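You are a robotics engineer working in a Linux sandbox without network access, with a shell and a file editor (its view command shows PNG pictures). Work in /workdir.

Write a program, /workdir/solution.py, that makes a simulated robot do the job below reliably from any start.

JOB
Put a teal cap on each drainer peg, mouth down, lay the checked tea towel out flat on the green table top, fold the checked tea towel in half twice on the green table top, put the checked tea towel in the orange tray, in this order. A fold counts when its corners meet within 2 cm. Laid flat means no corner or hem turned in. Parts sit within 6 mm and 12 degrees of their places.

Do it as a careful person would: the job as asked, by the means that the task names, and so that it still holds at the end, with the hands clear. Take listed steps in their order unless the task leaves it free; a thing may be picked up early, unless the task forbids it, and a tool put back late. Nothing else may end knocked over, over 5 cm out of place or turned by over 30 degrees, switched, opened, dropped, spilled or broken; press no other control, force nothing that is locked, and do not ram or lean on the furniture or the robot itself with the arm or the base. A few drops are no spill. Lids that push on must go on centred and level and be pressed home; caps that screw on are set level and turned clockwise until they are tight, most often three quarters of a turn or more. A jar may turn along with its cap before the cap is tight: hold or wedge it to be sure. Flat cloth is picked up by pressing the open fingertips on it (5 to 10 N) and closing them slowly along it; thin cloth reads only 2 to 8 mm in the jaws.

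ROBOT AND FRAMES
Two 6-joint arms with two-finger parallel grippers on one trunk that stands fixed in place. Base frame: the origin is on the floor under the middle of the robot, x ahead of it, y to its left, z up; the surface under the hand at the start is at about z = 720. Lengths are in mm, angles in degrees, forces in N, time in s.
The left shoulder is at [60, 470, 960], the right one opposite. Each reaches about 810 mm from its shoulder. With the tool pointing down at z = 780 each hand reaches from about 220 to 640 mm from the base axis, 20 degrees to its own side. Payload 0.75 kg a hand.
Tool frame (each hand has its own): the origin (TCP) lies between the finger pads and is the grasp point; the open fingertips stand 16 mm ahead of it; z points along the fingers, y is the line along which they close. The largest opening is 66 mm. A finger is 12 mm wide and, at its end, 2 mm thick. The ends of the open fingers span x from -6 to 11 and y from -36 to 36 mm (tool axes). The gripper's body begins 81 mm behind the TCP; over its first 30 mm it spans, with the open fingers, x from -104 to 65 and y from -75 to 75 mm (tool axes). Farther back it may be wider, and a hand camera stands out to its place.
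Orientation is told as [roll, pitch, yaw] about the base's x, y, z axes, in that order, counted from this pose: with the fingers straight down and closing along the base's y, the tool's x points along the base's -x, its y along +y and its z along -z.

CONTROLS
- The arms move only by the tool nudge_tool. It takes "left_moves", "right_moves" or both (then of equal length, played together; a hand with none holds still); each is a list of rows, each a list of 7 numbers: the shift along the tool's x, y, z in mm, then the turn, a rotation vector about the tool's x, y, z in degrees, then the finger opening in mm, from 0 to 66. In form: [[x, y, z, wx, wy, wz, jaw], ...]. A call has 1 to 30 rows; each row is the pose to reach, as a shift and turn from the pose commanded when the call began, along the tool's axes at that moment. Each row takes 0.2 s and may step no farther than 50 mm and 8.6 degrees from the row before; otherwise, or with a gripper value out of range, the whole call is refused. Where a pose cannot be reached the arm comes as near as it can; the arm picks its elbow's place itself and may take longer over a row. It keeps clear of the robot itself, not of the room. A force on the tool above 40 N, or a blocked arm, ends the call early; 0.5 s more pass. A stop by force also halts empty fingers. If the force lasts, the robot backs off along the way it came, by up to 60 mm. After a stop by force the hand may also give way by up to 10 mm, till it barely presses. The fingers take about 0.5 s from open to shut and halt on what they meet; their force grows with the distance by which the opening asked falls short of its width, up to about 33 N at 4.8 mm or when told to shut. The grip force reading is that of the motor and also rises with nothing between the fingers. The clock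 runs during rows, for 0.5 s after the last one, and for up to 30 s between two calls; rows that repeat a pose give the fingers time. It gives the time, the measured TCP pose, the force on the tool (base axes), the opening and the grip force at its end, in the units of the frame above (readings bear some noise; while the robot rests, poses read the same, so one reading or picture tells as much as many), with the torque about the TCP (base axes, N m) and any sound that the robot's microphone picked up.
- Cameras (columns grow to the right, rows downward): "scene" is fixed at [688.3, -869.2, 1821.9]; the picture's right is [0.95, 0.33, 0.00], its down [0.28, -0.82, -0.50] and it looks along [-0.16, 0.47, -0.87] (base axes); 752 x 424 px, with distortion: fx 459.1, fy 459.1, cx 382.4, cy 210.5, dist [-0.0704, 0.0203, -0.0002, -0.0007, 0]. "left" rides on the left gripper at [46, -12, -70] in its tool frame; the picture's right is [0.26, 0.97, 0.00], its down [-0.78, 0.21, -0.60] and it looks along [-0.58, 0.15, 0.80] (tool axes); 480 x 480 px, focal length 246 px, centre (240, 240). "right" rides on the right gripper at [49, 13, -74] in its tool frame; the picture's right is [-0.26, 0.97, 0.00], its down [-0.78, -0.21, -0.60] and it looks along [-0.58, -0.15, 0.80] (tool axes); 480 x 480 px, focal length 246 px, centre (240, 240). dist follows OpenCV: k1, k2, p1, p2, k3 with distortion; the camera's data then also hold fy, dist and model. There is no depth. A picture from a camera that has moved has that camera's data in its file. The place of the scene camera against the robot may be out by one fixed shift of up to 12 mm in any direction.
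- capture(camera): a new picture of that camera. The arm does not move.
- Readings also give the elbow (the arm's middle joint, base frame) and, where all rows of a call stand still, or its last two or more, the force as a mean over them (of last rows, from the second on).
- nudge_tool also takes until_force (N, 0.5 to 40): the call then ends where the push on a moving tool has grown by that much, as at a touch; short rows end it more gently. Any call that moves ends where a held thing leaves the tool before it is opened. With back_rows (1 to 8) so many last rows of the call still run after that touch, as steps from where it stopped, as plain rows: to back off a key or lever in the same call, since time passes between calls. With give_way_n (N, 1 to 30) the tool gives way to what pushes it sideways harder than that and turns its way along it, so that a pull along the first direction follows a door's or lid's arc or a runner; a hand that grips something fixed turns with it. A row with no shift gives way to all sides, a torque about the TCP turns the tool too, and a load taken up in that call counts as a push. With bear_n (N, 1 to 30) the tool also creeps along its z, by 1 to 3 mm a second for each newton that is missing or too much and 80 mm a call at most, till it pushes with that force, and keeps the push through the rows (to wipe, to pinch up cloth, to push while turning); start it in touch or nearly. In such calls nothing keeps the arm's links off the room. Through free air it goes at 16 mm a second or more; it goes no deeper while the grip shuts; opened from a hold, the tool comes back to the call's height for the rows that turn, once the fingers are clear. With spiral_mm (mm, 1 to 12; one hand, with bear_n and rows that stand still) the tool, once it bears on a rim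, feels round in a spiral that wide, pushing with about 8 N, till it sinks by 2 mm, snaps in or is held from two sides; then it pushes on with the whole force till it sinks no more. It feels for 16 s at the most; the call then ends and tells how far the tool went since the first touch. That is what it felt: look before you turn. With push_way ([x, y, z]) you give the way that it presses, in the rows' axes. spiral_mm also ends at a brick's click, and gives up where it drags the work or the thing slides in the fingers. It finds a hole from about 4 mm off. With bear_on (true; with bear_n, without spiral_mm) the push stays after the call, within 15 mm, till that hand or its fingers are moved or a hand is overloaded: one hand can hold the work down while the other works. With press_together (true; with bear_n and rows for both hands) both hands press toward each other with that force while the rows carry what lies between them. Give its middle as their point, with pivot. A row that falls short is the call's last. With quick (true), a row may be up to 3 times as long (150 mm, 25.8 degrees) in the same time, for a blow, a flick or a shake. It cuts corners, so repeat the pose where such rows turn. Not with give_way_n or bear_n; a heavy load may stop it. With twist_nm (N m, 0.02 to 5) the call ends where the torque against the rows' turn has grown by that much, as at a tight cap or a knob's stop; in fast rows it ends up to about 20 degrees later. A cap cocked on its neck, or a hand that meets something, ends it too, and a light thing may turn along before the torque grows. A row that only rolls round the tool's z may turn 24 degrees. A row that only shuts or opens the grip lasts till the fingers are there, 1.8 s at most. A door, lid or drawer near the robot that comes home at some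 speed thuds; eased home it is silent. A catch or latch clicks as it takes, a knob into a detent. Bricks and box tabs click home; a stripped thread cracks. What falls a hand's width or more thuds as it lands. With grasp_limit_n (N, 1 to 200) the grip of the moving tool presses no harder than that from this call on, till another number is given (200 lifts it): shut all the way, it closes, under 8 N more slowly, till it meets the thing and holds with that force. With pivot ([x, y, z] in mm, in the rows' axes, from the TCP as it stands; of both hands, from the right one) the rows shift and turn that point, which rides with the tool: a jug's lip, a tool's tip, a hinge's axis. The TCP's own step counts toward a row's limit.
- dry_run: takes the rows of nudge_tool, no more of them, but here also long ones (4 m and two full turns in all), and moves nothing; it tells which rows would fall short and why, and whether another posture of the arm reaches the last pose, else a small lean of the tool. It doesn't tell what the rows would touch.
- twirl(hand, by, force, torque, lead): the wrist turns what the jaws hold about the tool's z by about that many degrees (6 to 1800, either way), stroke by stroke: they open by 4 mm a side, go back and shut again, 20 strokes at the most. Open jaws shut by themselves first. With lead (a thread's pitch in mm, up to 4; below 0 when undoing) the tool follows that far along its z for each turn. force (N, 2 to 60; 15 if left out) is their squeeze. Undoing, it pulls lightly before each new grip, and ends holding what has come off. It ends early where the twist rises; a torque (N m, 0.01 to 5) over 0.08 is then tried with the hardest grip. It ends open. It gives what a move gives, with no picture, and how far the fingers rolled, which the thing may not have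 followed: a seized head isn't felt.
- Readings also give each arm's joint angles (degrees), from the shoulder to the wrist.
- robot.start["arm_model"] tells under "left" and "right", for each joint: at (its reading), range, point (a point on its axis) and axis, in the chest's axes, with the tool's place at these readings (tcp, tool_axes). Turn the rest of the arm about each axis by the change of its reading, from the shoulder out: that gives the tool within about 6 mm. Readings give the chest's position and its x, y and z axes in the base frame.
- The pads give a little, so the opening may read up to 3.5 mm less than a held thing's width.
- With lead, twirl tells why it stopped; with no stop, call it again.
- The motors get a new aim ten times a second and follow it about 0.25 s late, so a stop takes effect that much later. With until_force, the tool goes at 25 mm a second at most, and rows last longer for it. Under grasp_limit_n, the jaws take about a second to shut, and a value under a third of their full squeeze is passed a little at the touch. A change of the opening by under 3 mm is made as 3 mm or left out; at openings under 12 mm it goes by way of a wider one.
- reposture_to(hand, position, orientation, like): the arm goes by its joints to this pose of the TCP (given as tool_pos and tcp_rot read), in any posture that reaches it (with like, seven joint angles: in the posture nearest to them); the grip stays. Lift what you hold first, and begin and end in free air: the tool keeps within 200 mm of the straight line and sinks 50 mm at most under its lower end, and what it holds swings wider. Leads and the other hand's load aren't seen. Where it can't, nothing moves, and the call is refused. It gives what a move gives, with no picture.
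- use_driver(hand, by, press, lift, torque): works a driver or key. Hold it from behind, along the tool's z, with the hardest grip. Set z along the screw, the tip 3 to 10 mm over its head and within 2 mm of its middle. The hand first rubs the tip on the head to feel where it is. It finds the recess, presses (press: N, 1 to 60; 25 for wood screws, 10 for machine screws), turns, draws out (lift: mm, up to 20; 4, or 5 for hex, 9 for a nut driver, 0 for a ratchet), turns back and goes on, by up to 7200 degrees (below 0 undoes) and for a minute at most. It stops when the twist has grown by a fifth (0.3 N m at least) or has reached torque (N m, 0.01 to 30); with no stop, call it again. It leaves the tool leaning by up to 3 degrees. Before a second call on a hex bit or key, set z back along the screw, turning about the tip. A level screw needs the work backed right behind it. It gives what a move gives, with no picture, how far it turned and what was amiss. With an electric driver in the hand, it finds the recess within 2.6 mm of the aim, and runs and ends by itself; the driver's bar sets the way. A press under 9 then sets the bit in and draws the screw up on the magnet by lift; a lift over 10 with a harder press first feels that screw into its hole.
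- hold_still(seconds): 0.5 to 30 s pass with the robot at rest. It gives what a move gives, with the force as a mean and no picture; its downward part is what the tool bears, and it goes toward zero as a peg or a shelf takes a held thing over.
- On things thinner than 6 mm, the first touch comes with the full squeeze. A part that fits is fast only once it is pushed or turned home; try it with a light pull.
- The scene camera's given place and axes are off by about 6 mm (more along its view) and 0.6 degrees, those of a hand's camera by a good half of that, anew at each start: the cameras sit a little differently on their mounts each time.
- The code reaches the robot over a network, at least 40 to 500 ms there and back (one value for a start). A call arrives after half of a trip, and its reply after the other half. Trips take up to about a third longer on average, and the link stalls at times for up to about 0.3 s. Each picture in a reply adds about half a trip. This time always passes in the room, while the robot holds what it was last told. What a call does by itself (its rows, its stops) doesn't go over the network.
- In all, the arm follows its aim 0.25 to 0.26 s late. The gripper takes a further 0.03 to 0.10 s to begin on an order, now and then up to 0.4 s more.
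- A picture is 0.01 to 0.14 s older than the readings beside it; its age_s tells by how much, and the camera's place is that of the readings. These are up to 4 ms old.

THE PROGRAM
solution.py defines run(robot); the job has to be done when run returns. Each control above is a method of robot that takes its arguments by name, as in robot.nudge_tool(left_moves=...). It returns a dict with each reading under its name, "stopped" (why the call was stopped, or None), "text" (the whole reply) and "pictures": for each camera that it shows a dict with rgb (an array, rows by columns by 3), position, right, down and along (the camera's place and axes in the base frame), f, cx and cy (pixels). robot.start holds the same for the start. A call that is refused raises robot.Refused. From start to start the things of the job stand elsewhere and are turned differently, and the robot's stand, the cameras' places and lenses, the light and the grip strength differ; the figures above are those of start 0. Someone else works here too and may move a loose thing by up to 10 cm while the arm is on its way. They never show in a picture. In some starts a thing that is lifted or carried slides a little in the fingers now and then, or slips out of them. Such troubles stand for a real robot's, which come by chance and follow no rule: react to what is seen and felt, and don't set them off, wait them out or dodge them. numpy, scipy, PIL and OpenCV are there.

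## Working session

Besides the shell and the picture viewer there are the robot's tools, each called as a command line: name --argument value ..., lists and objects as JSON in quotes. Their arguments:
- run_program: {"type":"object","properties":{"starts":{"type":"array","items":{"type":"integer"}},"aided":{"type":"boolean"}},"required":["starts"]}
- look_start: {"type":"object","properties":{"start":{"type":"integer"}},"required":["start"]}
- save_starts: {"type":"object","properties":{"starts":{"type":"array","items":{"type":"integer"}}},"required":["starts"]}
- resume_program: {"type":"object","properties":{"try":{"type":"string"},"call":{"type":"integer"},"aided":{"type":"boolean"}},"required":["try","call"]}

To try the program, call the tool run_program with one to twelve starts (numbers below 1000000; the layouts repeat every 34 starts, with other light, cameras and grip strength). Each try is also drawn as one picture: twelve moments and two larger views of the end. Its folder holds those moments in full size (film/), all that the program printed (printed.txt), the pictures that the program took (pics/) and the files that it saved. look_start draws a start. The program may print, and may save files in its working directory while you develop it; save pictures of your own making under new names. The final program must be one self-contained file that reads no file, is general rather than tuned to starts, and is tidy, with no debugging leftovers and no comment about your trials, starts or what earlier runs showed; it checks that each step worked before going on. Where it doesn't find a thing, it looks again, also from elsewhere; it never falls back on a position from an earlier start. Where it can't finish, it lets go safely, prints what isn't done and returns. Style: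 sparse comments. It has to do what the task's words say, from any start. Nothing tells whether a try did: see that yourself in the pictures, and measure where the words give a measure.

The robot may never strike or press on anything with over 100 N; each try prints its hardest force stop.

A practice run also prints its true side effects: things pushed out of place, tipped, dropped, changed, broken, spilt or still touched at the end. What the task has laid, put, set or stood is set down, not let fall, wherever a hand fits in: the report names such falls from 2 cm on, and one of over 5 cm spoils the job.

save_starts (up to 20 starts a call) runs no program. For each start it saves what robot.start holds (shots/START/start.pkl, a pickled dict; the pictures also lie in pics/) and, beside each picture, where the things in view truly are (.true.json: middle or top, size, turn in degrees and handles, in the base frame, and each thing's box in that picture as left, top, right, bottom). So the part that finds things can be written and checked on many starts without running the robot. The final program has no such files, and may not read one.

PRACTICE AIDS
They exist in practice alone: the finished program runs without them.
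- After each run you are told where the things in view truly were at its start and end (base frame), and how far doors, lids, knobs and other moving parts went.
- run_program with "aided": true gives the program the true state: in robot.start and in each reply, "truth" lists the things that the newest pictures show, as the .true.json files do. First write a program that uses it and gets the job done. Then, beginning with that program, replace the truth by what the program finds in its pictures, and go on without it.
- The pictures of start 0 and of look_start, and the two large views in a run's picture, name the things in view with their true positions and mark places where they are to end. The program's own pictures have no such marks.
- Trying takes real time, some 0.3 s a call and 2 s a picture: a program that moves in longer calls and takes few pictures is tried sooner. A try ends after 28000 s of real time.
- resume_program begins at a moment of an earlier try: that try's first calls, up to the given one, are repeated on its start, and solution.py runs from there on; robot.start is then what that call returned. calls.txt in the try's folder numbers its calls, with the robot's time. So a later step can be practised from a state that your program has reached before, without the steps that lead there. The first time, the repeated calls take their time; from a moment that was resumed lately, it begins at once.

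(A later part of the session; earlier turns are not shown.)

```bash
cd /workdir && cat dev/cloth.py dev/main.py dev/dbg.py dev/dbg2.py dev/traces.py dev/ld.py
```

```text
# ---------------------------------------------------------------- towel

TOWEL = np.array([460., 315.])
CLOTH_Z = 722.


class Cloth:
    """The towel's footprint on the table."""

    def __init__(self, views, rig, z=CLOTH_Z):
        self.plan = plan = Plan(rig.outline(), 10, 1.5)
        verdicts = plan.vote(views, lambda v: v.pale * 1. - (~v.pale & (v.bright > .3 * v.felt_bright)), z)
        checks = plan.vote(views, lambda v: v.blue * 2. - 1, z) > 0
        self.known = (verdicts != 0) & (depth_inside(plan.points, rig.outline()) > 0)
        self.known &= depth_inside(plan.points, rectangle(rig.board, BOARD_SIZE)) < -4
        pale = morph(self.known & (verdicts > 0), cv2.MORPH_OPEN, 1)
        patches = [blob for blob in blobs(pale, 200) if checks[blob].mean() > .03]
        self.mask = np.zeros_like(pale)
        if patches:
            gaps = distance_transform_edt(~patches[0]) * plan.step
            self.mask = binary_fill_holes(np.any([blob for blob in patches if gaps[blob].min() < 90], 0))
        self.bare = self.known & ~self.mask
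        self.points = plan.points[self.mask]
        self.area = len(self.points) * plan.step ** 2

    def fit(self, size):
        return self.plan.fit(self.mask * 1. - self.bare, size)

    def misfit(self, outline):
        """Area of the cloth clearly outside the outline and of the bare ground clearly inside it."""
        depth = depth_inside(self.plan.points, outline)
        return ((self.mask & (depth < -15)) | (self.bare & (depth > 15))).sum() * self.plan.step ** 2

    def change(self, earlier):
        lost = self.bare & morph(earlier.mask, cv2.MORPH_ERODE, 5)
        return lost.sum() * self.plan.step ** 2

    def corners(self, angle):
        """The outermost points along the diagonals, in the order of rectangle(); NaN where one is not in plain view."""
        found = []
        for diagonal in rectangle(np.array([0, 0, angle]), (2, 2)):
            reach = self.points @ unit(diagonal)
            corner = self.points[reach > reach.max() - 1.5].mean(0)
            around = norm(self.plan.points - corner) < 9
            found.append(corner if self.known[around].mean() > .85 else [np.nan] * 2)
        return np.array(found)


class Towel:
    def __init__(self, hands, rig):
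        self.hands, self.rig = hands, rig
        self.near = rig.outline()[:, 0].min()
        self.beside = rectangle(rig.board, BOARD_SIZE)[:, 1].max()
        self.middle = None

    def glance(self, z=CLOTH_Z):
        return Cloth([self.rig.look(name) for name in ('scene', *SIDES)], self.rig, z)

    def inspect(self, enough=lambda cloth: True):
        """Looks at the towel with both hands, from more places until the footprint is good enough."""
        views = []
        if self.middle is None:
            cloth = Cloth([self.rig.look('scene')], self.rig)
            self.middle = cloth.points.mean(0) if cloth.area else self.rig.table[:2] + [-100, 350]
        for back, apart, z, yaw in ((60, 140, 900, 0), (0, 210, 930, 40), (110, 170, 1000, -30)):
            x, y = np.clip(self.middle[0] - back, 320, 480), np.clip(self.middle[1], -40, 400)
            spots = {'left': [x, y + apart, z], 'right': [x, min(y - apart, -60), z]}
            self.hands.follow({s: [self.hands[s].eased(pose(spots[s], yaw * k, -10))] for s, k in zip(SIDES, (-1, 1))},
                              40, {s: 66 for s in SIDES})
            views += [self.rig.look(name) for name in ('scene', *SIDES)]
            cloth = Cloth(views, self.rig)
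            if cloth.area > 5000:
                self.middle = cloth.points.mean(0)
                if enough(cloth):
                    return cloth
        if cloth.area < 5000:
            raise Trouble('the towel is not in sight')
        return cloth

    def approach(self, cloth, goals, opening):
        """Brings the hands just over their goals; backs off if the towel no longer lies as it did."""
        self.hands.follow({s: [shifted(T, 80 * UP), shifted(T, 28 * UP)] for s, T in goals.items()},
                          jaws={s: opening for s in goals}, settle=1.5)
        if self.glance().change(cloth) < 1200:
            return True
        self.hands.rise(goals, 70)
        return False

    def glide(self, cloth, paths):
        """Slides the towel under the closed fingertips."""
        starts = {s: path[0] for s, path in paths.items()}
        if self.approach(cloth, starts, 0):
            self.hands.press(starts, 4)
            self.hands.drag(paths, 4)
            self.hands.rise(paths, 70)

    def pull(self, cloth, place, goal):
        """Draws the towel toward the goal by its leading edge, as far as one hand reaches."""
        shift, u = goal - place[:2], heading(place[2])
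        way = unit(shift)
        start = place[:2] + way * np.min((TOWEL / 2 - 25) / (np.abs([way @ u, way @ across(u)]) + 1e-6))
        line = start + np.linspace(0, 1, int(norm(shift) / 10) + 2)[:, None] * shift
        reach = {s: np.cumprod(norm(line - self.hands[s].shoulder[:2]) < 640).sum() for s in SIDES}
        side = max(SIDES, key=reach.get)
        if reach[side] < 2:
            raise Trouble('the towel is out of reach')
        self.hands.park(*(s for s in SIDES if s != side))
        yaw = -45 if side == 'left' else 45
        self.glide(cloth, {side: [self.hands[side].eased(pose(at_height(p, CLOTH_Z), yaw)) for p in line[:reach[side]]]})
        self.middle = place[:2] + line[reach[side] - 1] - start

    def swivel(self, cloth, place, goal):
        """Turns the towel crosswise to the robot with two fingertips that draw it taut between them."""
        paths = {s: [] for s in SIDES}
        for t in np.linspace(0, 1, 30):
            angle = -90 + (1 - t) * wrap(place[2] + 45, 180) + (1 - t) * 45
            u, centre = heading(angle), place[:2] + t * t * (goal - place[:2])
            for side, k in zip(SIDES, (-1, 1)):
                spot = centre + k * (1 + .03 * t) * (95 * u - 110 * across(u))
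                paths[side].append(self.hands[side].eased(pose(at_height(spot, CLOTH_Z), angle + 40, 0, 15 * k)))
        self.glide(cloth, paths)
        self.middle = goal

    def lay_flat(self):
        goal = np.array([self.near + 200, self.beside + 260])
        for _ in range(9):
            cloth = self.inspect()
            place = cloth.fit(TOWEL)
            if abs(wrap(place[2] + 90, 180)) < 15 and norm(place[:2] - goal) < 45:
                return
            if place[1] > goal[1] + 55:
                self.pull(cloth, place, np.array([max(goal[0] + 15, place[0]), goal[1] + 30]))
            else:
                self.swivel(cloth, place, goal)
        raise Trouble('the towel does not come to lie flat')

    def grip(self, side, spot, yaw, z=CLOTH_Z):
        T = pose(at_height(spot, z), yaw)
        return self.hands[side].eased(T, T[:3, 1])

    def pinch(self, grips, force):
        for _ in range(3):
            self.hands.press(grips, force)
            rows = int(max(self.hands[s].width for s in grips) / 5) + 1
            if not self.hands.set_jaws({s: 0 for s in grips}, rows, free=False, grasp_limit_n=200)['stopped']:
                break
            for side in grips:
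                self.hands[side].jaw = min(self.hands[side].width, 66)
        for side in grips:
            self.hands[side].jaw = 0
        return self.holding(grips)

    def holding(self, sides):
        return all(self.hands[s].width > 1 for s in sides)

    def unpinch(self, grips, opening):
        """Spreads the gathered cloth again and lifts the hands off it."""
        self.hands.press(grips, 4)
        self.hands.set_jaws({s: opening for s in grips}, 8, free=False)
        self.hands.rise(grips, 70)

    def drape(self, holds, end, way, length, tilt, opening, floor=TABLE_Z, clear=40):
        """Lowers the hanging cloth while moving along the way, so that it trails and lies down with its fold at the end."""
        def at(side, back, height, tilt):
            offset, yaw = holds[side]
            R = turn(at_height(across(way), 0) * tilt) @ pose([0, 0, 0], yaw)[:3, :3]
            return self.hands[side].eased(frame(at_height(end + offset - back * way, floor + height), R), at_height(way, 0))

        self.hands.follow({s: [at(s, length + 55, length + clear, 0)] for s in holds}, 20)
        slope = (length + 35, length - 5, 0), (length - 35, length - 45, 0), (20, 35, tilt), (0, 14, tilt)
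        self.hands.follow({s: [at(s, *spot) for spot in slope] for s in holds}, 15)
        jaws = [*np.linspace(0, opening, 9)[1:], opening]
        paths = {s: [at(s, -w / 2, 14 + w / 2 * np.sin(np.radians(tilt)), tilt) for w in jaws] for s in holds}
        self.hands.send({s: self.hands[s].aims(self.hands[s].joint_path(p)) for s, p in paths.items()},
                        {s: jaws for s in holds})
        self.hands.follow({s: [at(s, -opening / 2 - 10, 80, tilt / 2)] for s in holds}, 15)
        self.middle = end - way * length / 2

    def outline(self, size):
        """The footprint and its corners: near right, far right, far left, near left."""
        def corners(cloth):
            return cloth.corners(wrap(cloth.fit(size)[2], 90))

        cloth = self.inspect(lambda cloth: np.isfinite(corners(cloth)).all())
        return cloth, corners(cloth)

    def fold_lengthwise(self):
        """Pinches both ends of the long middle line, lifts, and lays the two hanging halves down together."""
        for _ in range(4):
            cloth, corners = self.outline(TOWEL)
            right, left = corners[:2].mean(0), corners[2:].mean(0)
            v = unit(left - right)
            grips = {'right': self.grip('right', right + 22 * v, bearing(v)),
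                     'left': self.grip('left', left - 22 * v, bearing(v) - 180)}
            if not self.approach(cloth, grips, 44):
                continue
            if not self.pinch(grips, 7):
                self.unpinch(grips, 44)
                continue
            self.hands.follow({s: [shifted(T, 190 * UP)] for s, T in grips.items()}, 15)
            half = np.array([0, norm(left - right) / 2 - 20.5])
            self.drape({'left': (half, -90), 'right': (-half, 90)}, np.array([330., self.beside + 300]), heading(180), 150, 25, 44)
            return
        raise Trouble('the towel cannot be pinched')

    def fold_across(self):
        for _ in range(4):
            cloth, corners = self.outline(TOWEL * [1, .5])
            v = unit(corners[2] - corners[1])
            spot = corners[1:3].mean(0) + 72 * across(v) - 2 * v
            grips = {'left': self.grip('left', spot, bearing(v) - 90, CLOTH_Z + 1)}
            self.hands.move('right', self.hands['right'].eased(pose([*corners[1] + [-70, -50], 860], 0, -10)), 40)
            if not self.approach(cloth, grips, 56):
                continue
            if self.pinch(grips, 15):
                self.hands.move('left', shifted(grips['left'], 55 * UP), 15)
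                drawn = Cloth([self.rig.look('right')], self.rig).corners(bearing(v) - 90)[1] - corners[1]
                if drawn @ v > 22:
                    self.hands.follow({'left': [shifted(grips['left'], 262 * UP)]}, 15)
                    self.hands.park('right')
                    self.drape({'left': (np.zeros(2), 0)}, np.array([355., 15.]), heading(-90), 215, 0, 40, clear=50)
                    return
            self.unpinch(grips, 56)
        raise Trouble('both layers of the towel cannot be pinched')

    def put_in_tray(self):
        for _ in range(4):
            cloth, corners = self.outline(TOWEL / 2)
            u = unit(corners[1] - corners[0] + corners[2] - corners[3])
            spot = corners[:2].mean(0) + 20 * across(u)
            grips = {'right': self.grip('right', spot, bearing(u), CLOTH_Z + 2)}
            self.hands.park('left')
            if not self.approach(cloth, grips, 60):
                continue
            if not self.pinch(grips, 7):
                self.unpinch(grips, 60)
                continue
            self.hands.move('right', shifted(grips['right'], 286 * UP), 15)
            way = heading(wrap(self.rig.tray[2] + 90, 180) - 90)
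            self.drape({'right': (np.zeros(2), bearing(way) + 90)}, self.rig.tray[:2] + 80 * way, way, 215, 15, 30, clear=75)
            self.hands.move('right', pose([*self.rig.tray[:2] - [120, 0], 930], 0, -5), 40, 66)
            self.rig.look('right')
            return
        raise Trouble('the folded towel cannot be pinched')


def run(robot):
    hands = Hands(robot)
    rig = Rig(robot, hands)
    rig.survey()
    hands.park('left')
    Caps(hands, rig).run()
    towel = Towel(hands, rig)
    towel.lay_flat()
    towel.fold_lengthwise()
    towel.fold_across()
    towel.put_in_tray()
    hands.park(*SIDES)


# ---- development only
import os, pickle, time, sys, traceback
np.set_printoptions(precision=1, suppress=True, linewidth=200)
import re
START = int(re.search(r'start(\d+)', os.getcwd()).group(1)) if 'start' in os.getcwd() else -1
def log(*a):
    with open('log.txt', 'a') as f: print(*a, file=f)
def load_rec(p):
    f = open(p, 'rb'); R = []
    while True:
        try: R.append(pickle.load(f))
        except EOFError: return R
class Spy:
    def __init__(s, robot):
        s.r = robot; s.start = robot.start; s.Refused = robot.Refused; s.n = 0; s.t = 0; s.old = []
        if type(robot).__name__ == 'Fake':
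            s.old = robot.old; s.start = s.old[0][2]
        elif 'arm_model' not in robot.start or robot.start.get('time_s', 0) > 0:
            base, n = open('/workdir/dev/resume.txt').read().split()[:2]
            s.old = load_rec('/workdir/runs/%s/rec.pkl' % base)[:int(n) + 1]; s.start = s.old[0][2]
        s.truth = s.start.get('truth')
        s.rec = open('rec.pkl', 'wb'); pickle.dump(('start', {}, s.start), s.rec)
    def __getattr__(s, name):
        def call(**kw):
            s.n += 1
            if s.n < len(s.old):
                assert s.old[s.n][0] == name and s.old[s.n][1].get('camera') == kw.get('camera'), ('replay differs', s.n, name, s.old[s.n][0])
                q = s.old[s.n][2]
                if s.n == len(s.old) - 1: log('---- live from call', s.n + 1)
            else:
                q = getattr(s.r, name)(**kw)
            if name == 'capture' and q.get('truth'): s.truth = q['truth']
            s.t = q.get('time_s', s.t)
            if q.get('stopped') or 'short' in q['text'] or 'sound' in q['text']:
                log('   !!', s.n, name, [l[:150] for l in q['text'].split('\n') if not l.startswith(('left_', 'right_', 'chest', 'time_s')) and 'joints allow' not in l])
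            pickle.dump((name, kw, q), s.rec); s.rec.flush()
            return q
        return call
    def towel(s):
        return next((t for t in s.truth or [] if 'towel' in t['name']), None)
def save(name, im):
    cv2.imwrite(name + '.jpg', np.ascontiguousarray(im[..., ::-1]), [cv2.IMWRITE_JPEG_QUALITY, 92])
def fmt(a): return np.round(np.array(a, float), 1).tolist()
class Lab:
    def __init__(s, robot):
        s.robot = Spy(robot); s.hands = Hands(s.robot); s.rig = Rig(s.robot, s.hands)
        T = {t['name']: t for t in s.robot.truth}
        s.rig.survey()
        s.off = np.r_[s.rig.board[:2] - T['draining board']['centre'][:2], 0] + [1, 0, 0]
        s.k = 0
    def corners(s):
        return np.array(s.robot.towel()['own_corners']) + s.off
    def snap(s, cam, tag=''):
        v = s.rig.look(cam); s.k += 1
        im = np.clip(v.rgb * (100 / v.felt_bright), 0, 255).astype(np.uint8)
        save('p%02d_%s' % (s.k, tag), im); return v
    def state(s, side, tag=''):
        a = s.hands[side]; log('   ', tag, side, 'tip', fmt(a.tip()[:3, 3]), 'miss', fmt(a.tip()[:3, 3] - a.goal[:3, 3]), 'F', fmt(a.force), 'w', a.width)
def ortho(views, lo, hi, res=1., z=722.):
    xs, ys = np.arange(hi[0], lo[0], -res), np.arange(hi[1], lo[1], -res)
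    P = at_height(np.stack(np.meshgrid(xs, ys, indexing='ij'), -1), z)
    out = np.zeros(P.shape, np.float32); best = np.zeros(P.shape[:2])
    for v in views:
        uv = v.project(P).astype(np.float32)
        d = P - v.T[:3, 3]
        q = v.sees(P) * v.f[0] / norm(d) * np.abs(unit(d)[..., 2]) ** 2
        im = cv2.remap(v.rgb, uv[..., 0], uv[..., 1], cv2.INTER_LINEAR) * (90 / v.felt_bright)
        out[q > best] = im[q > best]; best = np.maximum(q, best)
    return np.clip(out, 0, 255).astype(np.uint8)
def mark(im, lo, hi, res, pts, col=(255, 0, 0)):
    for p in pts:
        cv2.circle(im, (int((hi[1] - p[1]) / res), int((hi[0] - p[0]) / res)), 3, col, 1)
    return im
def guarded(f):
    def run(robot):
        try: f(robot)
        except Exception: log(' | '.join(l.strip() for l in traceback.format_exc().split('\n') if l.strip() and '^^' not in l and '~~' not in l)[-500:])
    return run

SPY = []
def ri(a): return np.round(np.array(a, float)).astype(int).tolist() if np.isfinite(np.array(a, float)).all() else str(np.round(a))
def truth_line(kind):
    s = SPY[0]
    if not s.truth: return ''
    if kind == 'caps':
        return [ri(t['centre']) + ([t['tilt']] if t.get('tilt') else []) for t in s.truth if 'bottle' in t['name']]
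    t = s.towel()
    if not t: return 'no towel'
    C = np.array(t['own_corners']); d = lambda a, b: int(round(norm(C[a] - C[b])))
    return '%s open %.2f top %d pairs %s' % (ri(C), t['lies_open'], t['top_z'], [d(0, 3), d(1, 2), d(0, 1), d(3, 2), d(0, 2), d(1, 3)])
def trace(cls, name, show=lambda s, a, r: ''):
    f = getattr(cls, name)
    def g(self, *a, **k):
        r = f(self, *a, **k)
        msg = show(self, a, r)
        if msg is not None: log(SPY[0].n, name, msg)
        return r
    setattr(cls, name, g)
def show_inspect(s, a, r):
    return 'area %d %s' % (r.area / 100, truth_line('towel'))
old_cloth = Cloth.__init__
def new_cloth(self, views, rig, *a, **k):
    old_cloth(self, views, rig, *a, **k); self.views = views
Cloth.__init__ = new_cloth
def snap_cloth(s, a, r):
    lo, hi = np.array([200., -330]), np.array([740., 480])
    if r.points[:, 1].mean() < -250: lo[1], hi[1] = -700, 110
    save('c%03d' % SPY[0].n, ortho(r.views, lo, hi, 1.4))
    return show_inspect(s, a, r)
exec(open('/workdir/dev/traces.py').read())
real_run = run
@guarded
def run(robot):
    SPY.append(Spy(robot)); real_run(SPY[0]); log('END', SPY[0].t, truth_line('towel'))
trace(Rig, 'locate_tray', lambda s, a, r: fmt(s.tray - s.table))
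trace(Caps, 'take_stock', lambda s, a, r: (r[0], len(r[1]), truth_line('caps')) if len(r[0]) in (0, ) or len(r[0]) != len(r[1]) else None)
trace(Caps, 'pick', lambda s, a, r: None if r else (r, s.arm.width, truth_line('caps')))
def show_held(s, a, r):
    c = min((t for t in SPY[0].truth or [] if 'bottle' in t['name']), key=lambda t: norm(t['centre'] - s.arm.tip()[:3, 3]), default=None)
    s.heldlog = getattr(s, 'heldlog', []) + [(round(r[0, 3], 1), c and c['tilt'])]
    return None
trace(Caps, 'held', show_held)
def show_put(s, a, r):
    h, s.heldlog = getattr(s, 'heldlog', []), []
    return str(h).replace('np.float64', ''), fmt(s.pegs[a[0]] - s.rig.board[:2])
trace(Caps, 'put', show_put)
trace(Towel, 'inspect', snap_cloth)
trace(Cloth, 'change', lambda s, a, r: r if r > 100 else None)
trace(Cloth, 'corners', lambda s, a, r: ri(r) if len(s.views) == 1 else None)
trace(Towel, 'outline', lambda s, a, r: ri(r[1]))
trace(Towel, 'pinch', lambda s, a, r: [(s.hands[k].width, fmt(s.hands[k].tip()[:3, 3] - T[:3, 3])) for k, T in a[0].items()])
"""offline: rebuild the rig from a try's record"""
import sys, os, pickle, importlib.util, numpy as np, cv2
sys.path.insert(0, '/workdir/dev')
from mont import mont
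def module(*parts):
    src = ''.join(open('/workdir/dev/' + p).read() for p in parts)
    m = type(sys)('m'); exec(compile(src, 'parts', 'exec'), m.__dict__); return m
def load_rec(p):
    f = open('/workdir/runs/%s/rec.pkl' % p, 'rb'); R = []
    while True:
        try: R.append(pickle.load(f))
        except EOFError: return R
class Replay:
    def __init__(s, R): s.R = R; s.n = 0; s.start = R[0][2]
    def __getattr__(s, name):
        def call(**kw):
            s.n += 1; assert s.R[s.n][0] == name, (s.n, name, s.R[s.n][0]); return s.R[s.n][2]
        return call
def rig_of(m, run):
    r = Replay(load_rec(run)); H = m.Hands(r); rig = m.Rig(r, H); rig.survey(); return r, H, rig
def views_of(m, r, H, rig):
    """all later pictures: (call, view, truth)"""
    out = []
    while r.n + 1 < len(r.R):
        name, kw, q = r.R[r.n + 1]
        if name == 'capture': v = rig.look(kw['camera']); out.append((r.n, v, q.get('truth')))
        else:
            r.n += 1
            if 'left_width' in q:
                for a in H.arms.values(): a.read(q)
    return out
```

```bash
cd /workdir && sed -n 185,420p dev/core.py
```

```text
    def solve(self, goal, q, as_read=False):
        """Joint readings, found from q on, that bring the fingertips to the goal; None if there are none."""
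        for _ in range(40):
            tool, axes, points = self.chain(q if as_read else q + self.error[:6])
            T = tool if as_read else self.tip(q)
            miss = np.r_[goal[:3, 3] - T[:3, 3], 200 * np.radians(rotvec(goal[:3, :3] @ T[:3, :3].T))]
            if norm(miss) < .05:
                inside = (q > self.limits[:, 0] + 2) & (q < self.limits[:, 1] - 2)
                return q if as_read or (inside.all() and q[2] > 10) else None
            J = np.r_[np.cross(axes, T[:3, 3] - points).T, 200 * axes.T]
            step = np.degrees(np.linalg.solve(J.T @ J + 4 * np.eye(6), J.T @ miss))
            q = q + step * min(1, 20 / np.abs(step).max())
        return None

    def eased(self, T, axis=None):
        """Leans the fingers away from the shoulder, about the axis if one is given, as far as the reach asks."""
        about = np.cross(unit(at_height(T[:3, 3] - self.shoulder, 0)), UP)
        if axis is not None:
            about = axis * np.sign(axis @ about)
        for tilt in range(41):
            R = turn(about * tilt) @ T[:3, :3]
            if norm(T[:3, 3] - 216 * R[:, 2] - self.shoulder) < 570:
                break
        return frame(T[:3, 3], R)

    def read(self, reply):
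        name = self.side + '_'
        angles = np.array(reply[name + 'joint angles'])[self.JOINTS]
        T = self.chain(angles)[0]
        T[:3, 3] = reply[name + 'tool_pos']
        fine = self.solve(T, angles, as_read=True)
        self.q = angles if fine is None or np.abs(fine - angles).max() > .3 else fine
        self.width = reply[name + 'width']
        self.force = np.array(reply.get(name + 'mean force', reply[name + 'ft_force']))

    def joint_path(self, poses):
        q, path = self.q, []
        for T in poses:
            q = self.solve(T, q)
            if q is None:
                raise Trouble('the %s hand cannot reach %s' % (self.side, T[:3, 3].round()))
            path.append(q)

    def aims(self, path):
        """Commands that lead each joint by what its friction holds it back."""
        lead, last, aims = np.clip(self.aim - self.q, -DEADBAND, DEADBAND), self.q, []
        for q in path:
            moving = np.abs(q - last) > .04
            lead = np.where(moving, np.sign(q - last) * DEADBAND, lead)
            last = np.where(moving, q, last)
            aims.append(q + lead)
        return aims

    def strain(self, q, force):
        """By how much the commands must lead the joints for the fingertips to push with that force."""
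        tool, axes, points = self.chain(q)
        return np.degrees(np.cross(axes, apply(tool, TIP) - points) @ force / 1000 / STIFFNESS)

    def rows(self, aims, jaws):
        back = np.linalg.inv(self.chain(self.aim)[0])
        steps = [back @ self.chain(q)[0] for q in aims]
        return [[*map(float, T[:3, 3]), *map(float, rotvec(T[:3, :3])), float(jaw)] for T, jaw in zip(steps, jaws)]


class Hands:
    """Moves one or both hands; poses are those of the point between the fingertips."""

    def __init__(self, robot):
        self.robot = robot
        self.arms = {side: Arm(side, robot.start) for side in SIDES}

    def __getitem__(self, side):
        return self.arms[side]

    def send(self, aims, jaws=None, free=True, **options):
        jaws = {s: (jaws or {}).get(s, [self[s].jaw] * len(aims[s])) for s in aims}
        reply = self.robot.nudge_tool(**{s + '_moves': self[s].rows(aims[s], jaws[s]) for s in aims}, **options)
        for side, arm in self.arms.items():
            arm.read(reply)
            if side in aims:
                arm.jaw = jaws[side][-1]
                arm.aim = arm.q.copy() if reply['stopped'] else aims[side][-1]
                if free:
                    arm.aim = arm.q + np.clip(arm.aim - arm.q, -2 * DEADBAND, 2 * DEADBAND)
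        return reply

    def follow(self, paths, step=30., jaws=None, settle=0.):
        """Runs the hands together through their lists of poses, easing in and out."""
        keys = {s: [self[s].tip()] + list(path) for s, path in paths.items()}
        legs = [max(max(norm(k[i + 1][:3, 3] - k[i][:3, 3]) / step,
                        norm(rotvec(k[i + 1][:3, :3] @ k[i][:3, :3].T)) / 6, 1e-3) for k in keys.values())
                for i in range(len(next(iter(keys.values()))) - 1)]
        marks = np.r_[0, np.cumsum(legs)]
        speeds = np.ones(int(np.ceil(marks[-1])) + 1)
        speeds[[0, -1]] = .5
        places = np.interp(np.cumsum(speeds) / speeds.sum() * marks[-1], marks, np.arange(len(marks)))
        aims = {}
        for side, k in keys.items():
            poses = [blend(k[min(int(t), len(legs) - 1)], k[min(int(t) + 1, len(legs))], t - min(int(t), len(legs) - 1))
                     for t in places]
            aims[side] = self[side].aims(self[side].joint_path(poses))
        ease = int(max(norm(self[s].tip(a[0])[:3, 3] - self[s].tip(self[s].aim)[:3, 3]) for s, a in aims.items()) / 36)
        aims = {s: [*np.linspace(self[s].aim, a[0], ease + 2)[1:-1], *a] for s, a in aims.items()}
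        for i in range(0, len(places) + ease, 30):
            part = {s: a[i:i + 30] for s, a in aims.items()}
            reply = self.send(part, {s: [w] * len(part[s]) for s, w in (jaws or {}).items()})
            astray = max(norm(self[s].tip()[:3, 3] - self[s].tip(part[s][-1])[:3, 3]) for s in part)
            if reply['stopped'] or astray > 30:
                raise Trouble('a move was cut short: %s' % reply['stopped'])
        for side in keys:
            self[side].goal = keys[side][-1]
        if settle:
            self.settle(list(keys), settle)

    def move(self, side, goal, step=30., jaw=None, settle=0.):
        self.follow({side: [goal]}, step, None if jaw is None else {side: jaw}, settle)

    def settle(self, sides, within):
        for _ in range(5):
            aims = {}
            for arm in map(self.arms.get, sides):
                if norm(arm.tip()[:3, 3] - arm.goal[:3, 3]) > within:
                    miss = arm.joint_path([arm.goal])[0] - arm.q
                    lead = np.sign(miss) * np.maximum(np.sign(miss) * (arm.aim - arm.q), .8 * DEADBAND)
                    aims[arm.side] = [np.where(np.abs(miss) > .05, arm.q + miss + lead, arm.aim)] * 2
            if not aims:
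                return
            self.send(aims)

    def press(self, goals, force):
        """Lowers the fingertips onto the goals and leaves them pressing down there."""
        aims = {}
        for side, goal in goals.items():
            arm = self[side]
            way = [blend(arm.tip(), goal, t) for t in (.3, .6, .85, 1)]
            aims[side] = arm.aims(arm.joint_path(way))
            aims[side] += [aims[side][-1] + t * arm.strain(aims[side][-1], -force * UP) for t in (.4, .8, 1, 1)]
            arm.goal = goal
        return self.send(aims, free=False)

    def drag(self, paths, force):
        aims = {s: [q + self[s].strain(q, -force * UP) for q in self[s].aims(self[s].joint_path(path + path[-1:]))]
                for s, path in paths.items()}
        for i in range(0, len(next(iter(aims.values()))), 30):
            if self.send({s: a[i:i + 30] for s, a in aims.items()}, free=False)['stopped']:
                break

    def rise(self, sides, by):
        self.follow({s: [shifted(self[s].tip(), by * UP)] for s in sides}, 15)

    def park(self, *sides):
        self.follow({s: [pose([330, 420 if s == 'left' else -420, 900])] for s in sides}, 40, {s: 66 for s in sides})

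    def set_jaws(self, widths, rows=1, free=True, **options):
        aims = {s: [self[s].aim] * (rows + 1) for s in widths}
        jaws = {s: [*np.linspace(self[s].jaw, w, rows + 1)[1:], w] for s, w in widths.items()}
        return self.send(aims, jaws, free, **options)


# ---------------------------------------------------------------- pictures

def finger_points(local, sign, width):
    return (np.array(local, float) + [0, width / 2, 0]) * [1, sign, 1]


def finger_outline(width):
    """Points on the edges of the fingers that the hand's camera sees against the room, and their directions."""
    edges = [([8.3, 3, 16], [17.1, 19, -25], np.linspace(.08, .6, 12)),
             ([-1, 0, 16], [8.3, 0, 16], np.linspace(.2, .8, 6)),
             ([-20.5, 5, -40], [-1, 0, 16], np.linspace(.1, .95, 16))]
    points, ways = [], []
    for sign, (a, b, shares) in itertools.product((-1, 1), edges):
        a, b = finger_points([a, b], sign, width)
        points += [a + t * (b - a) for t in shares]
        ways += [-sign * unit(b - a)] * len(shares)
    return np.array(points), np.array(ways)


FINGER_HULL = [[-2, -1, 17], [9.3, -1, 17], [9.3, 4, 17], [19, 20, -25], [24, 32, -48], [22, 45, -52],
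               [-29, 5, -60], [-29, 50, -60], [-25, 0, -75]]


class View:
    """One picture, with its camera's pose and its colours sorted."""

    def __init__(self, name, picture, arm=None):
        self.name, self.arm = name, arm
        self.rgb = picture['rgb']
        axes = np.c_[picture['right'], picture['down'], picture['along']]
        self.given = frame(picture['position'], Rotation.from_matrix(axes).as_matrix())
        self.T = self.given
        self.given_f = self.f = np.array([picture['f'], picture.get('fy', picture['f'])], float)
        self.centre = np.array([picture['cx'], picture['cy']]) - .5
        self.dist = np.array(picture.get('dist', np.zeros(5)), float)
        self.hidden = np.zeros(self.rgb.shape[:2], bool)
        if arm:
            self.q, self.width = arm.q.copy(), arm.width
        self.smooth = cv2.GaussianBlur(self.rgb.astype(np.float32), (0, 0), 1.)
        self.sort_colours()

    def sort_colours(self):
        r, g, b = np.moveaxis(np.log(self.smooth + 4), -1, 0)
        self.verdant, self.cool = 2 * g - r - b, b - r
        self.bright = self.smooth.max(2)
        felt = (self.verdant > .5) & (np.abs(self.cool - .15) < .4) & (self.bright > 30)
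        self.felt_bright = 80.
        if felt.sum() > 4000:
            self.cool = self.cool - np.median(self.cool[felt]) + .17
            self.felt_bright = np.median(self.bright[felt])
        self.green = (self.verdant > .4) & (np.abs(self.cool - .13) < .33) & (self.bright > 15)
        self.teal = (self.verdant > .55) & (self.cool > .5) & (self.bright > 25)
        self.orange = (self.cool < -1.) & (self.verdant < .5) & (self.bright > 40)
        self.wood = (self.cool < -.3) & (self.cool > -1.05) & (np.abs(self.verdant - .2) < .25) & (self.bright > 40)
        self.pale = (self.cool > -.45) & (np.abs(self.verdant) < .27) & (self.bright > .5 * self.felt_bright)
        self.blue = (self.cool > .22) & (self.verdant < .25) & (self.bright > .6 * self.felt_bright)

    def project(self, points, T=None, f=None):
        T = self.T if T is None else T
        local = (np.asarray(points, float) - T[:3, 3]) @ T[:3, :3]
        flat = local[..., :2] / np.maximum(local[..., 2:], 1.)
        if self.dist.any():
            k1, k2, p1, p2, k3 = self.dist
            x, y = flat[..., 0], flat[..., 1]
            r2 = np.minimum(x * x + y * y, 2.)
            tangential = np.stack([2 * p1 * x * y + p2 * (r2 + 2 * x * x), p1 * (r2 + 2 * y * y) + 2 * p2 * x * y], -1)
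            flat = flat * (1 + r2 * (k1 + r2 * (k2 + r2 * k3)))[..., None] + tangential
        return flat * (self.f if f is None else f) + self.centre

    def rays(self, uv):
        flat = (np.asarray(uv, float) - self.centre) / self.f
        if self.dist.any():
            flat = cv2.undistortPoints(flat.reshape(-1, 1, 2), np.eye(3), self.dist).reshape(flat.shape)
        return at_height(flat, 1.) @ self.T[:3, :3].T

    def ground(self, uv, z=TABLE_Z):
```

```bash
cd /workdir && ls runs && cat runs/019_start*/log.txt | cut -c1-300 | head -80; cat dev/fric.py dev/fric2.py
```

```text
003_start0
004_start1
004_start2
004_start5
004_start7
005_start1
005_start15
005_start24
005_start31
006_start117
006_start15
006_start49
006_start83
007_start119
007_start153
007_start17
007_start187
007_start51
007_start85
008_start119
008_start153
008_start17
008_start187
008_start51
008_start85
009_start119
009_start17
009_start51
009_start85
010_start119
010_start17
010_start51
010_start85
011_start119
011_start17
011_start51
011_start85
012_start108
012_start12
012_start60
012_start70
013_start12
014_start12
015_start12
016_start12
017_start12
018_start12
019_start1
019_start12
19 locate_tray [62.2, -202.4, -89.9]
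35 held (27.3, None)
52 held (26.7, [1.6, -0.0, -10.0, 0.0, -6.6])
59 held (26.7, [1.1, -0.2, -9.8, 0.0, -6.1])
66 held (26.7, [1.8, -0.5, -9.9, 0.0, -5.4])
86 take_stock ([0, 1, 2, 3, 4], 4, [[367, -451, 770, 180], [275, -409, 734], [285, -350, 734], [275, -291, 734], [285, -232, 734]])
99 held (27.0, None)
113 take_stock ([0, 1, 2, 3, 4], 4, [[367, -451, 770, 180], [428, -453, 726, 180], [285, -350, 734], [275, -291, 734], [285, -232, 734]])
126 held (27.3, None)
140 take_stock ([0, 1, 2, 3, 4], 4, [[367, -451, 770, 180], [432, -454, 726], [285, -350, 734], [275, -291, 734], [285, -232, 734]])
154 held (27.3, None)
168 take_stock ([0, 1, 2, 3, 4], 4, [[367, -451, 770, 180], [433, -458, 726, 180], [285, -350, 734], [275, -291, 734], [285, -232, 734]])
182 held (26.4, None)
198 held (26.7, None)
212 take_stock ([0, 1, 2, 3, 4], 4, [[296, -457, 734], [429, -440, 734, 90], [285, -350, 734], [275, -291, 734], [285, -232, 734]])
223 held (27.0, [-1.1, 0.1, -9.7, -0.0, -1.5])
230 held (27.0, None)
244 take_stock ([1, 2, 3, 4], 5, [[368, -450, 759], [429, -440, 734, 90], [285, -350, 734], [275, -291, 734], [285, -232, 734]])
246 pick (False, 47.7, [[368, -450, 759], [429, -440, 734, 90], [285, -350, 734], [275, -291, 734], [285, -232, 734]])
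250 pick (False, 47.7, [[368, -450, 759], [429, -440, 734, 90], [285, -350, 734], [275, -291, 734], [285, -232, 734]])
262 take_stock ([1, 2, 3, 4], 3, [[368, -450, 759], [429, -440, 734, 90], [285, -350, 734], [275, -291, 734], [285, -232, 734]])
275 held (27.0, None)
   !! 293 nudge_tool ['stops so far: 1, the hardest at 40 N', 'stopped in row 2 (right hand): the force on the tool passed its limit at 40 N (the readings are from after the stop); the commanded pose is now the me']
297 held (26.7, None)
322 held (27.3, None)
349 held (27.3, None)
377 held (27.3, [-1.3, -0.7, -9.7, 0.0, -0.5])
382 held (27.3, [0.2, -0.3, -11.1, -0.0, -6.4])
389 held (27.3, [0.2, -0.0, -10.3, -0.0, -8.1])
415 held (27.0, [-2.8, -0.5, -9.7, 0.0, -1.6])
422 held (27.0, [18.6, 3.0, -38.4, -0.1, -18.8])
   !! 424 nudge_tool ['stops so far: 2, the hardest at 44 N', 'stopped in row 2 (right hand): the force on the tool passed its limit at 44 N (the readings are from after the stop); the commanded pose is now the me']
   !! 427 nudge_tool ['stops so far: 3, the hardest at 47 N', 'stopped in row 2 (right hand): the force on the tool passed its limit at 47 N (the readings are from after the stop); the commanded pose is now the me']
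429 held (22.6, [0.6, -0.6, -32.1, -0.0, -22.1])
   !! 431 nudge_tool ['stops so far: 4, the hardest at 47 N', 'stopped in row 2 (right hand): the force on the tool passed its limit at 40 N (the readings are from after the stop); the commanded pose is now the me']
   !! 434 nudge_tool ['stops so far: 5, the hardest at 47 N', 'stopped in row 2 (right hand): the force on the tool passed its limit at 43 N (the readings are from after the stop); the commanded pose is now the me']
Traceback (most recent call last): | File "solution.py", line 1267, in run | try: f(robot) | File "solution.py", line 1305, in run | SPY.append(Spy(robot)); real_run(SPY[0]); log('END', SPY[0].t, truth_line('towel')) | File "solution.py", line 1183, in run | Caps(hands, rig).run() | File "solution.p
19 locate_tray [60.2, -202.9, -91.3]
32 held (27.4, None)
53 held (27.0, None)
69 held (27.0, None)
86 held (27.0, [-0.0, -0.2, -10.1, -0.0, -5.0])
93 held (27.0, [-0.3, -0.5, -10.4, 0.0, -3.9])
96 held (27.0, [-0.4, -0.6, -10.2, 0.0, -4.6])
122 held (26.7, [2.5, -0.3, -10.1, -0.0, -4.3])
129 held (26.7, [1.7, -0.4, -10.0, -0.0, -3.9])
136 held (26.7, [1.7, -0.3, -9.9, -0.1, -5.3])
   !! 139 nudge_tool ['stops so far: 1, the hardest at 42 N', 'stopped in row 2 (right hand): the force on the tool passed its limit at 42 N (the readings are from after the stop); the commanded pose is now the me']
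   !! 142 nudge_tool ['stops so far: 2, the hardest at 42 N', 'stopped in row 2 (right hand): the force on the tool passed its limit at 40 N (the readings are from after the stop); the commanded pose is now the me']
156 take_stock ([0, 1, 2, 3, 4], 4, [[426, -501, 770, 180], [325, -459, 734], [335, -400, 734], [325, -341, 734], [335, -282, 734]])
170 held (27.0, None)
184 take_stock ([0, 1, 2, 3, 4], 4, [[487, -514, 734, 90], [482, -555, 726, 180], [335, -400, 734], [325, -341, 734], [335, -282, 734]])
195 pick (False, 43.2, [[487, -513, 734, 90], [482, -555, 726, 180], [335, -400, 734], [325, -341, 734], [335, -282, 734]])
207 take_stock ([0, 1, 2, 3, 4], 3, [[487, -513, 734, 90], [482, -555, 726, 180], [335, -400, 734], [325, -341, 734], [335, -282, 734]])
218 held (27.2, None)
232 take_stock ([0, 1, 2, 3, 4], 3, [[492, -529, 734, 90], [482, -556, 726, 180], [481, -487, 734, 90], [325, -341, 734], [335, -282, 734]])
234 pick (False, 46.1, [[492, -529, 734, 90], [482, -556, 726, 180], [481, -487, 734, 90], [325, -341, 734], [335, -282, 734]])
246 take_stock ([0, 1, 2, 3, 4], 3, [[492, -529, 734, 90], [482, -556, 726, 180], [481, -487, 734, 90], [325, -341, 734], [335, -282, 734]])
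250 pick (False, 46.1, [[492, -529, 734, 90], [482, -556, 726, 180], [481, -487, 734, 90], [325, -341, 734], [335, -282, 734]])
260 pick (False, 46.1, [[492, -529, 734, 90], [482, -556, 726, 180], [481, -487, 734, 90], [325, -341, 734], [335, -282, 734]])
270 pick (False, 46.1, [[492, -529, 734, 90], [482, -556, 726, 180], [481, -487, 734, 90], [325, -341, 734], [335, -282, 734]])
282 take_stock ([0, 1, 2, 3, 4], 3, [[492, -529, 734, 90], [482, -556, 726, 180], [481, -487, 734, 90], [325, -341, 734], [335, -282, 734]])
284 pick (False, 46.1, [[492, -529, 734, 90], [482, -556, 726, 180], [481, -487, 734, 90], [325, -341, 734], [335, -282, 734]])
296 take_stock ([0, 1, 2, 3, 4], 3, [[492, -529, 734, 90], [482, -556, 726, 180], [481, -487, 734, 90], [325, -341, 734], [335, -282, 734]])
298 pick (False, 46.2, [[492, -529, 734, 90], [482, -556, 726, 180], [481, -487, 734, 90], [325, -341, 734], [335, -282, 734]])
310 take_stock ([0, 1, 2, 3, 4], 3, [[492, -529, 734, 90], [482, -556, 726, 180], [481, -487, 734, 90], [325, -341, 734], [335, -282, 734]])
312 pick (False, 46.1, [[492, -529, 734, 90], [482, -556, 726, 180], [481, -487, 734, 90], [325, -341, 734], [335, -282, 734]])
322 pick (False, 46.1, [[492, -529, 734, 90], [482, -556, 726, 180], [481, -487, 734, 90], [325, -341, 734], [335, -282, 734]])
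Traceback (most recent call last): | File "solution.py", line 1267, in run | try: f(robot) | File "solution.py", line 1305, in run | SPY.append(Spy(robot)); real_run(SPY[0]); log('END', SPY[0].t, truth_line('towel')) | File "solution.py", line 1183, in run | Caps(hands, rig).run() | File "solution.p
import pickle,glob,numpy as np
from scipy.spatial.transform import Rotation as Rot
np.set_printoptions(precision=2, suppress=True, linewidth=200)
import sys; sys.path.insert(0,'dev'); from base0 import rpy
J=[0,1,3,4,5,6]
def fk(m,q):
    R=np.eye(3);t=np.zeros(3);ax=[];pt=[]
    for k,i in enumerate(J):
        a=np.array(m['axis'][i]);a=a/np.linalg.norm(a);p=np.array(m['point'][i])+[0,0,960]
        ax.append(R@a);pt.append(R@p+t)
        Q=Rot.from_rotvec(a*(q[k]-m['at'][i]),degrees=True).as_matrix()
        t=t+R@(p-Q@p);R=R@Q
    return R@(np.array(m['tcp'])+[0,0,960])+t,R@np.array(m['tool_axes']).T,np.array(ax),np.array(pt)
def ik(m,q,p,R):
    q=q.copy()
    for _ in range(8):
        t,Q,ax,pt=fk(m,q); Jm=np.r_[np.cross(ax,t-pt).T,ax.T]
        q+=np.degrees(np.linalg.solve(Jm,np.r_[p-t,Rot.from_matrix(R@Q.T).as_rotvec()]))
    return q
for f in sorted(glob.glob('runs/004_*/data.pkl')):
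    d=pickle.load(open(f,'rb')); m=d[0]['arm_model']['right']; E=[];S=[]
    for a,b in zip(d[:17],d[1:18]):
        q0=np.array(a['right_joint angles'])[J];q=np.array(b['right_joint angles'])[J]
        qc=ik(m,q,*b['cmd']);qp=ik(m,q,b['cmd'][0]*.9+.1*np.array(a['right_tool_pos']),(Rot.from_rotvec(.1*Rot.from_matrix(rpy(*a['right_tcp_rot'])@b['cmd'][1].T).as_rotvec())).as_matrix()@b['cmd'][1])
        E.append(qc-q);S.append(qc-qp)
        if 'start1' in f: print(qc-q,qc-qp)
    E=np.array(E);S=np.array(S)
    print(f)
    for j in range(6):
        p=E[S[:,j]>.2,j];n=E[S[:,j]<-.2,j]; print('  ',j,'+ %.2f sd %.2f   - %.2f sd %.2f'%(p.mean(),p.std(),n.mean(),n.std()))
exec(open('dev/fric.py').read().split('for f in')[0])
from scipy.optimize import least_squares
for f in sorted(glob.glob('runs/004_*/data.pkl')):
    d=pickle.load(open(f,'rb')); m=d[0]['arm_model']['right']; D=d[1:18]
    Q=[np.array(b['right_joint angles'])[J] for b in D]
    Q=[ik(m,q,np.array(b['right_tool_pos']),rpy(*b['right_tcp_rot'])) for q,b in zip(Q,D)]
    tau=[]
    for q,b in zip(Q,D):
        t,R,ax,pt=fk(m,q); tau.append(-(np.cross(ax,t-pt)@np.array(b['right_mean force'])/1000+ax@np.array(b['right_moment'])))
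    tau=np.array(tau); p0=np.array(d[0]['right_tool_pos'])
    def E(x):
        W=Rot.from_rotvec(x[3:6],degrees=True).as_matrix()
        return np.array([ik(m,q,p0+x[:3]+W@(b['cmd'][0]-p0),W@b['cmd'][1])-q for q,b in zip(Q,D)])
    def res(x): return (E(x)-tau*x[6:12]).ravel()
    o=least_squares(res,np.zeros(12),max_nfev=6)
    print(f,o.x,'res',o.fun.reshape(-1,6).std(0),'E',E(o.x).std(0),'tau',tau.std(0), 'Emax',E(o.x).max(0),E(o.x).min(0))
    if 'start1' in f: print(np.c_[E(o.x),tau])
```

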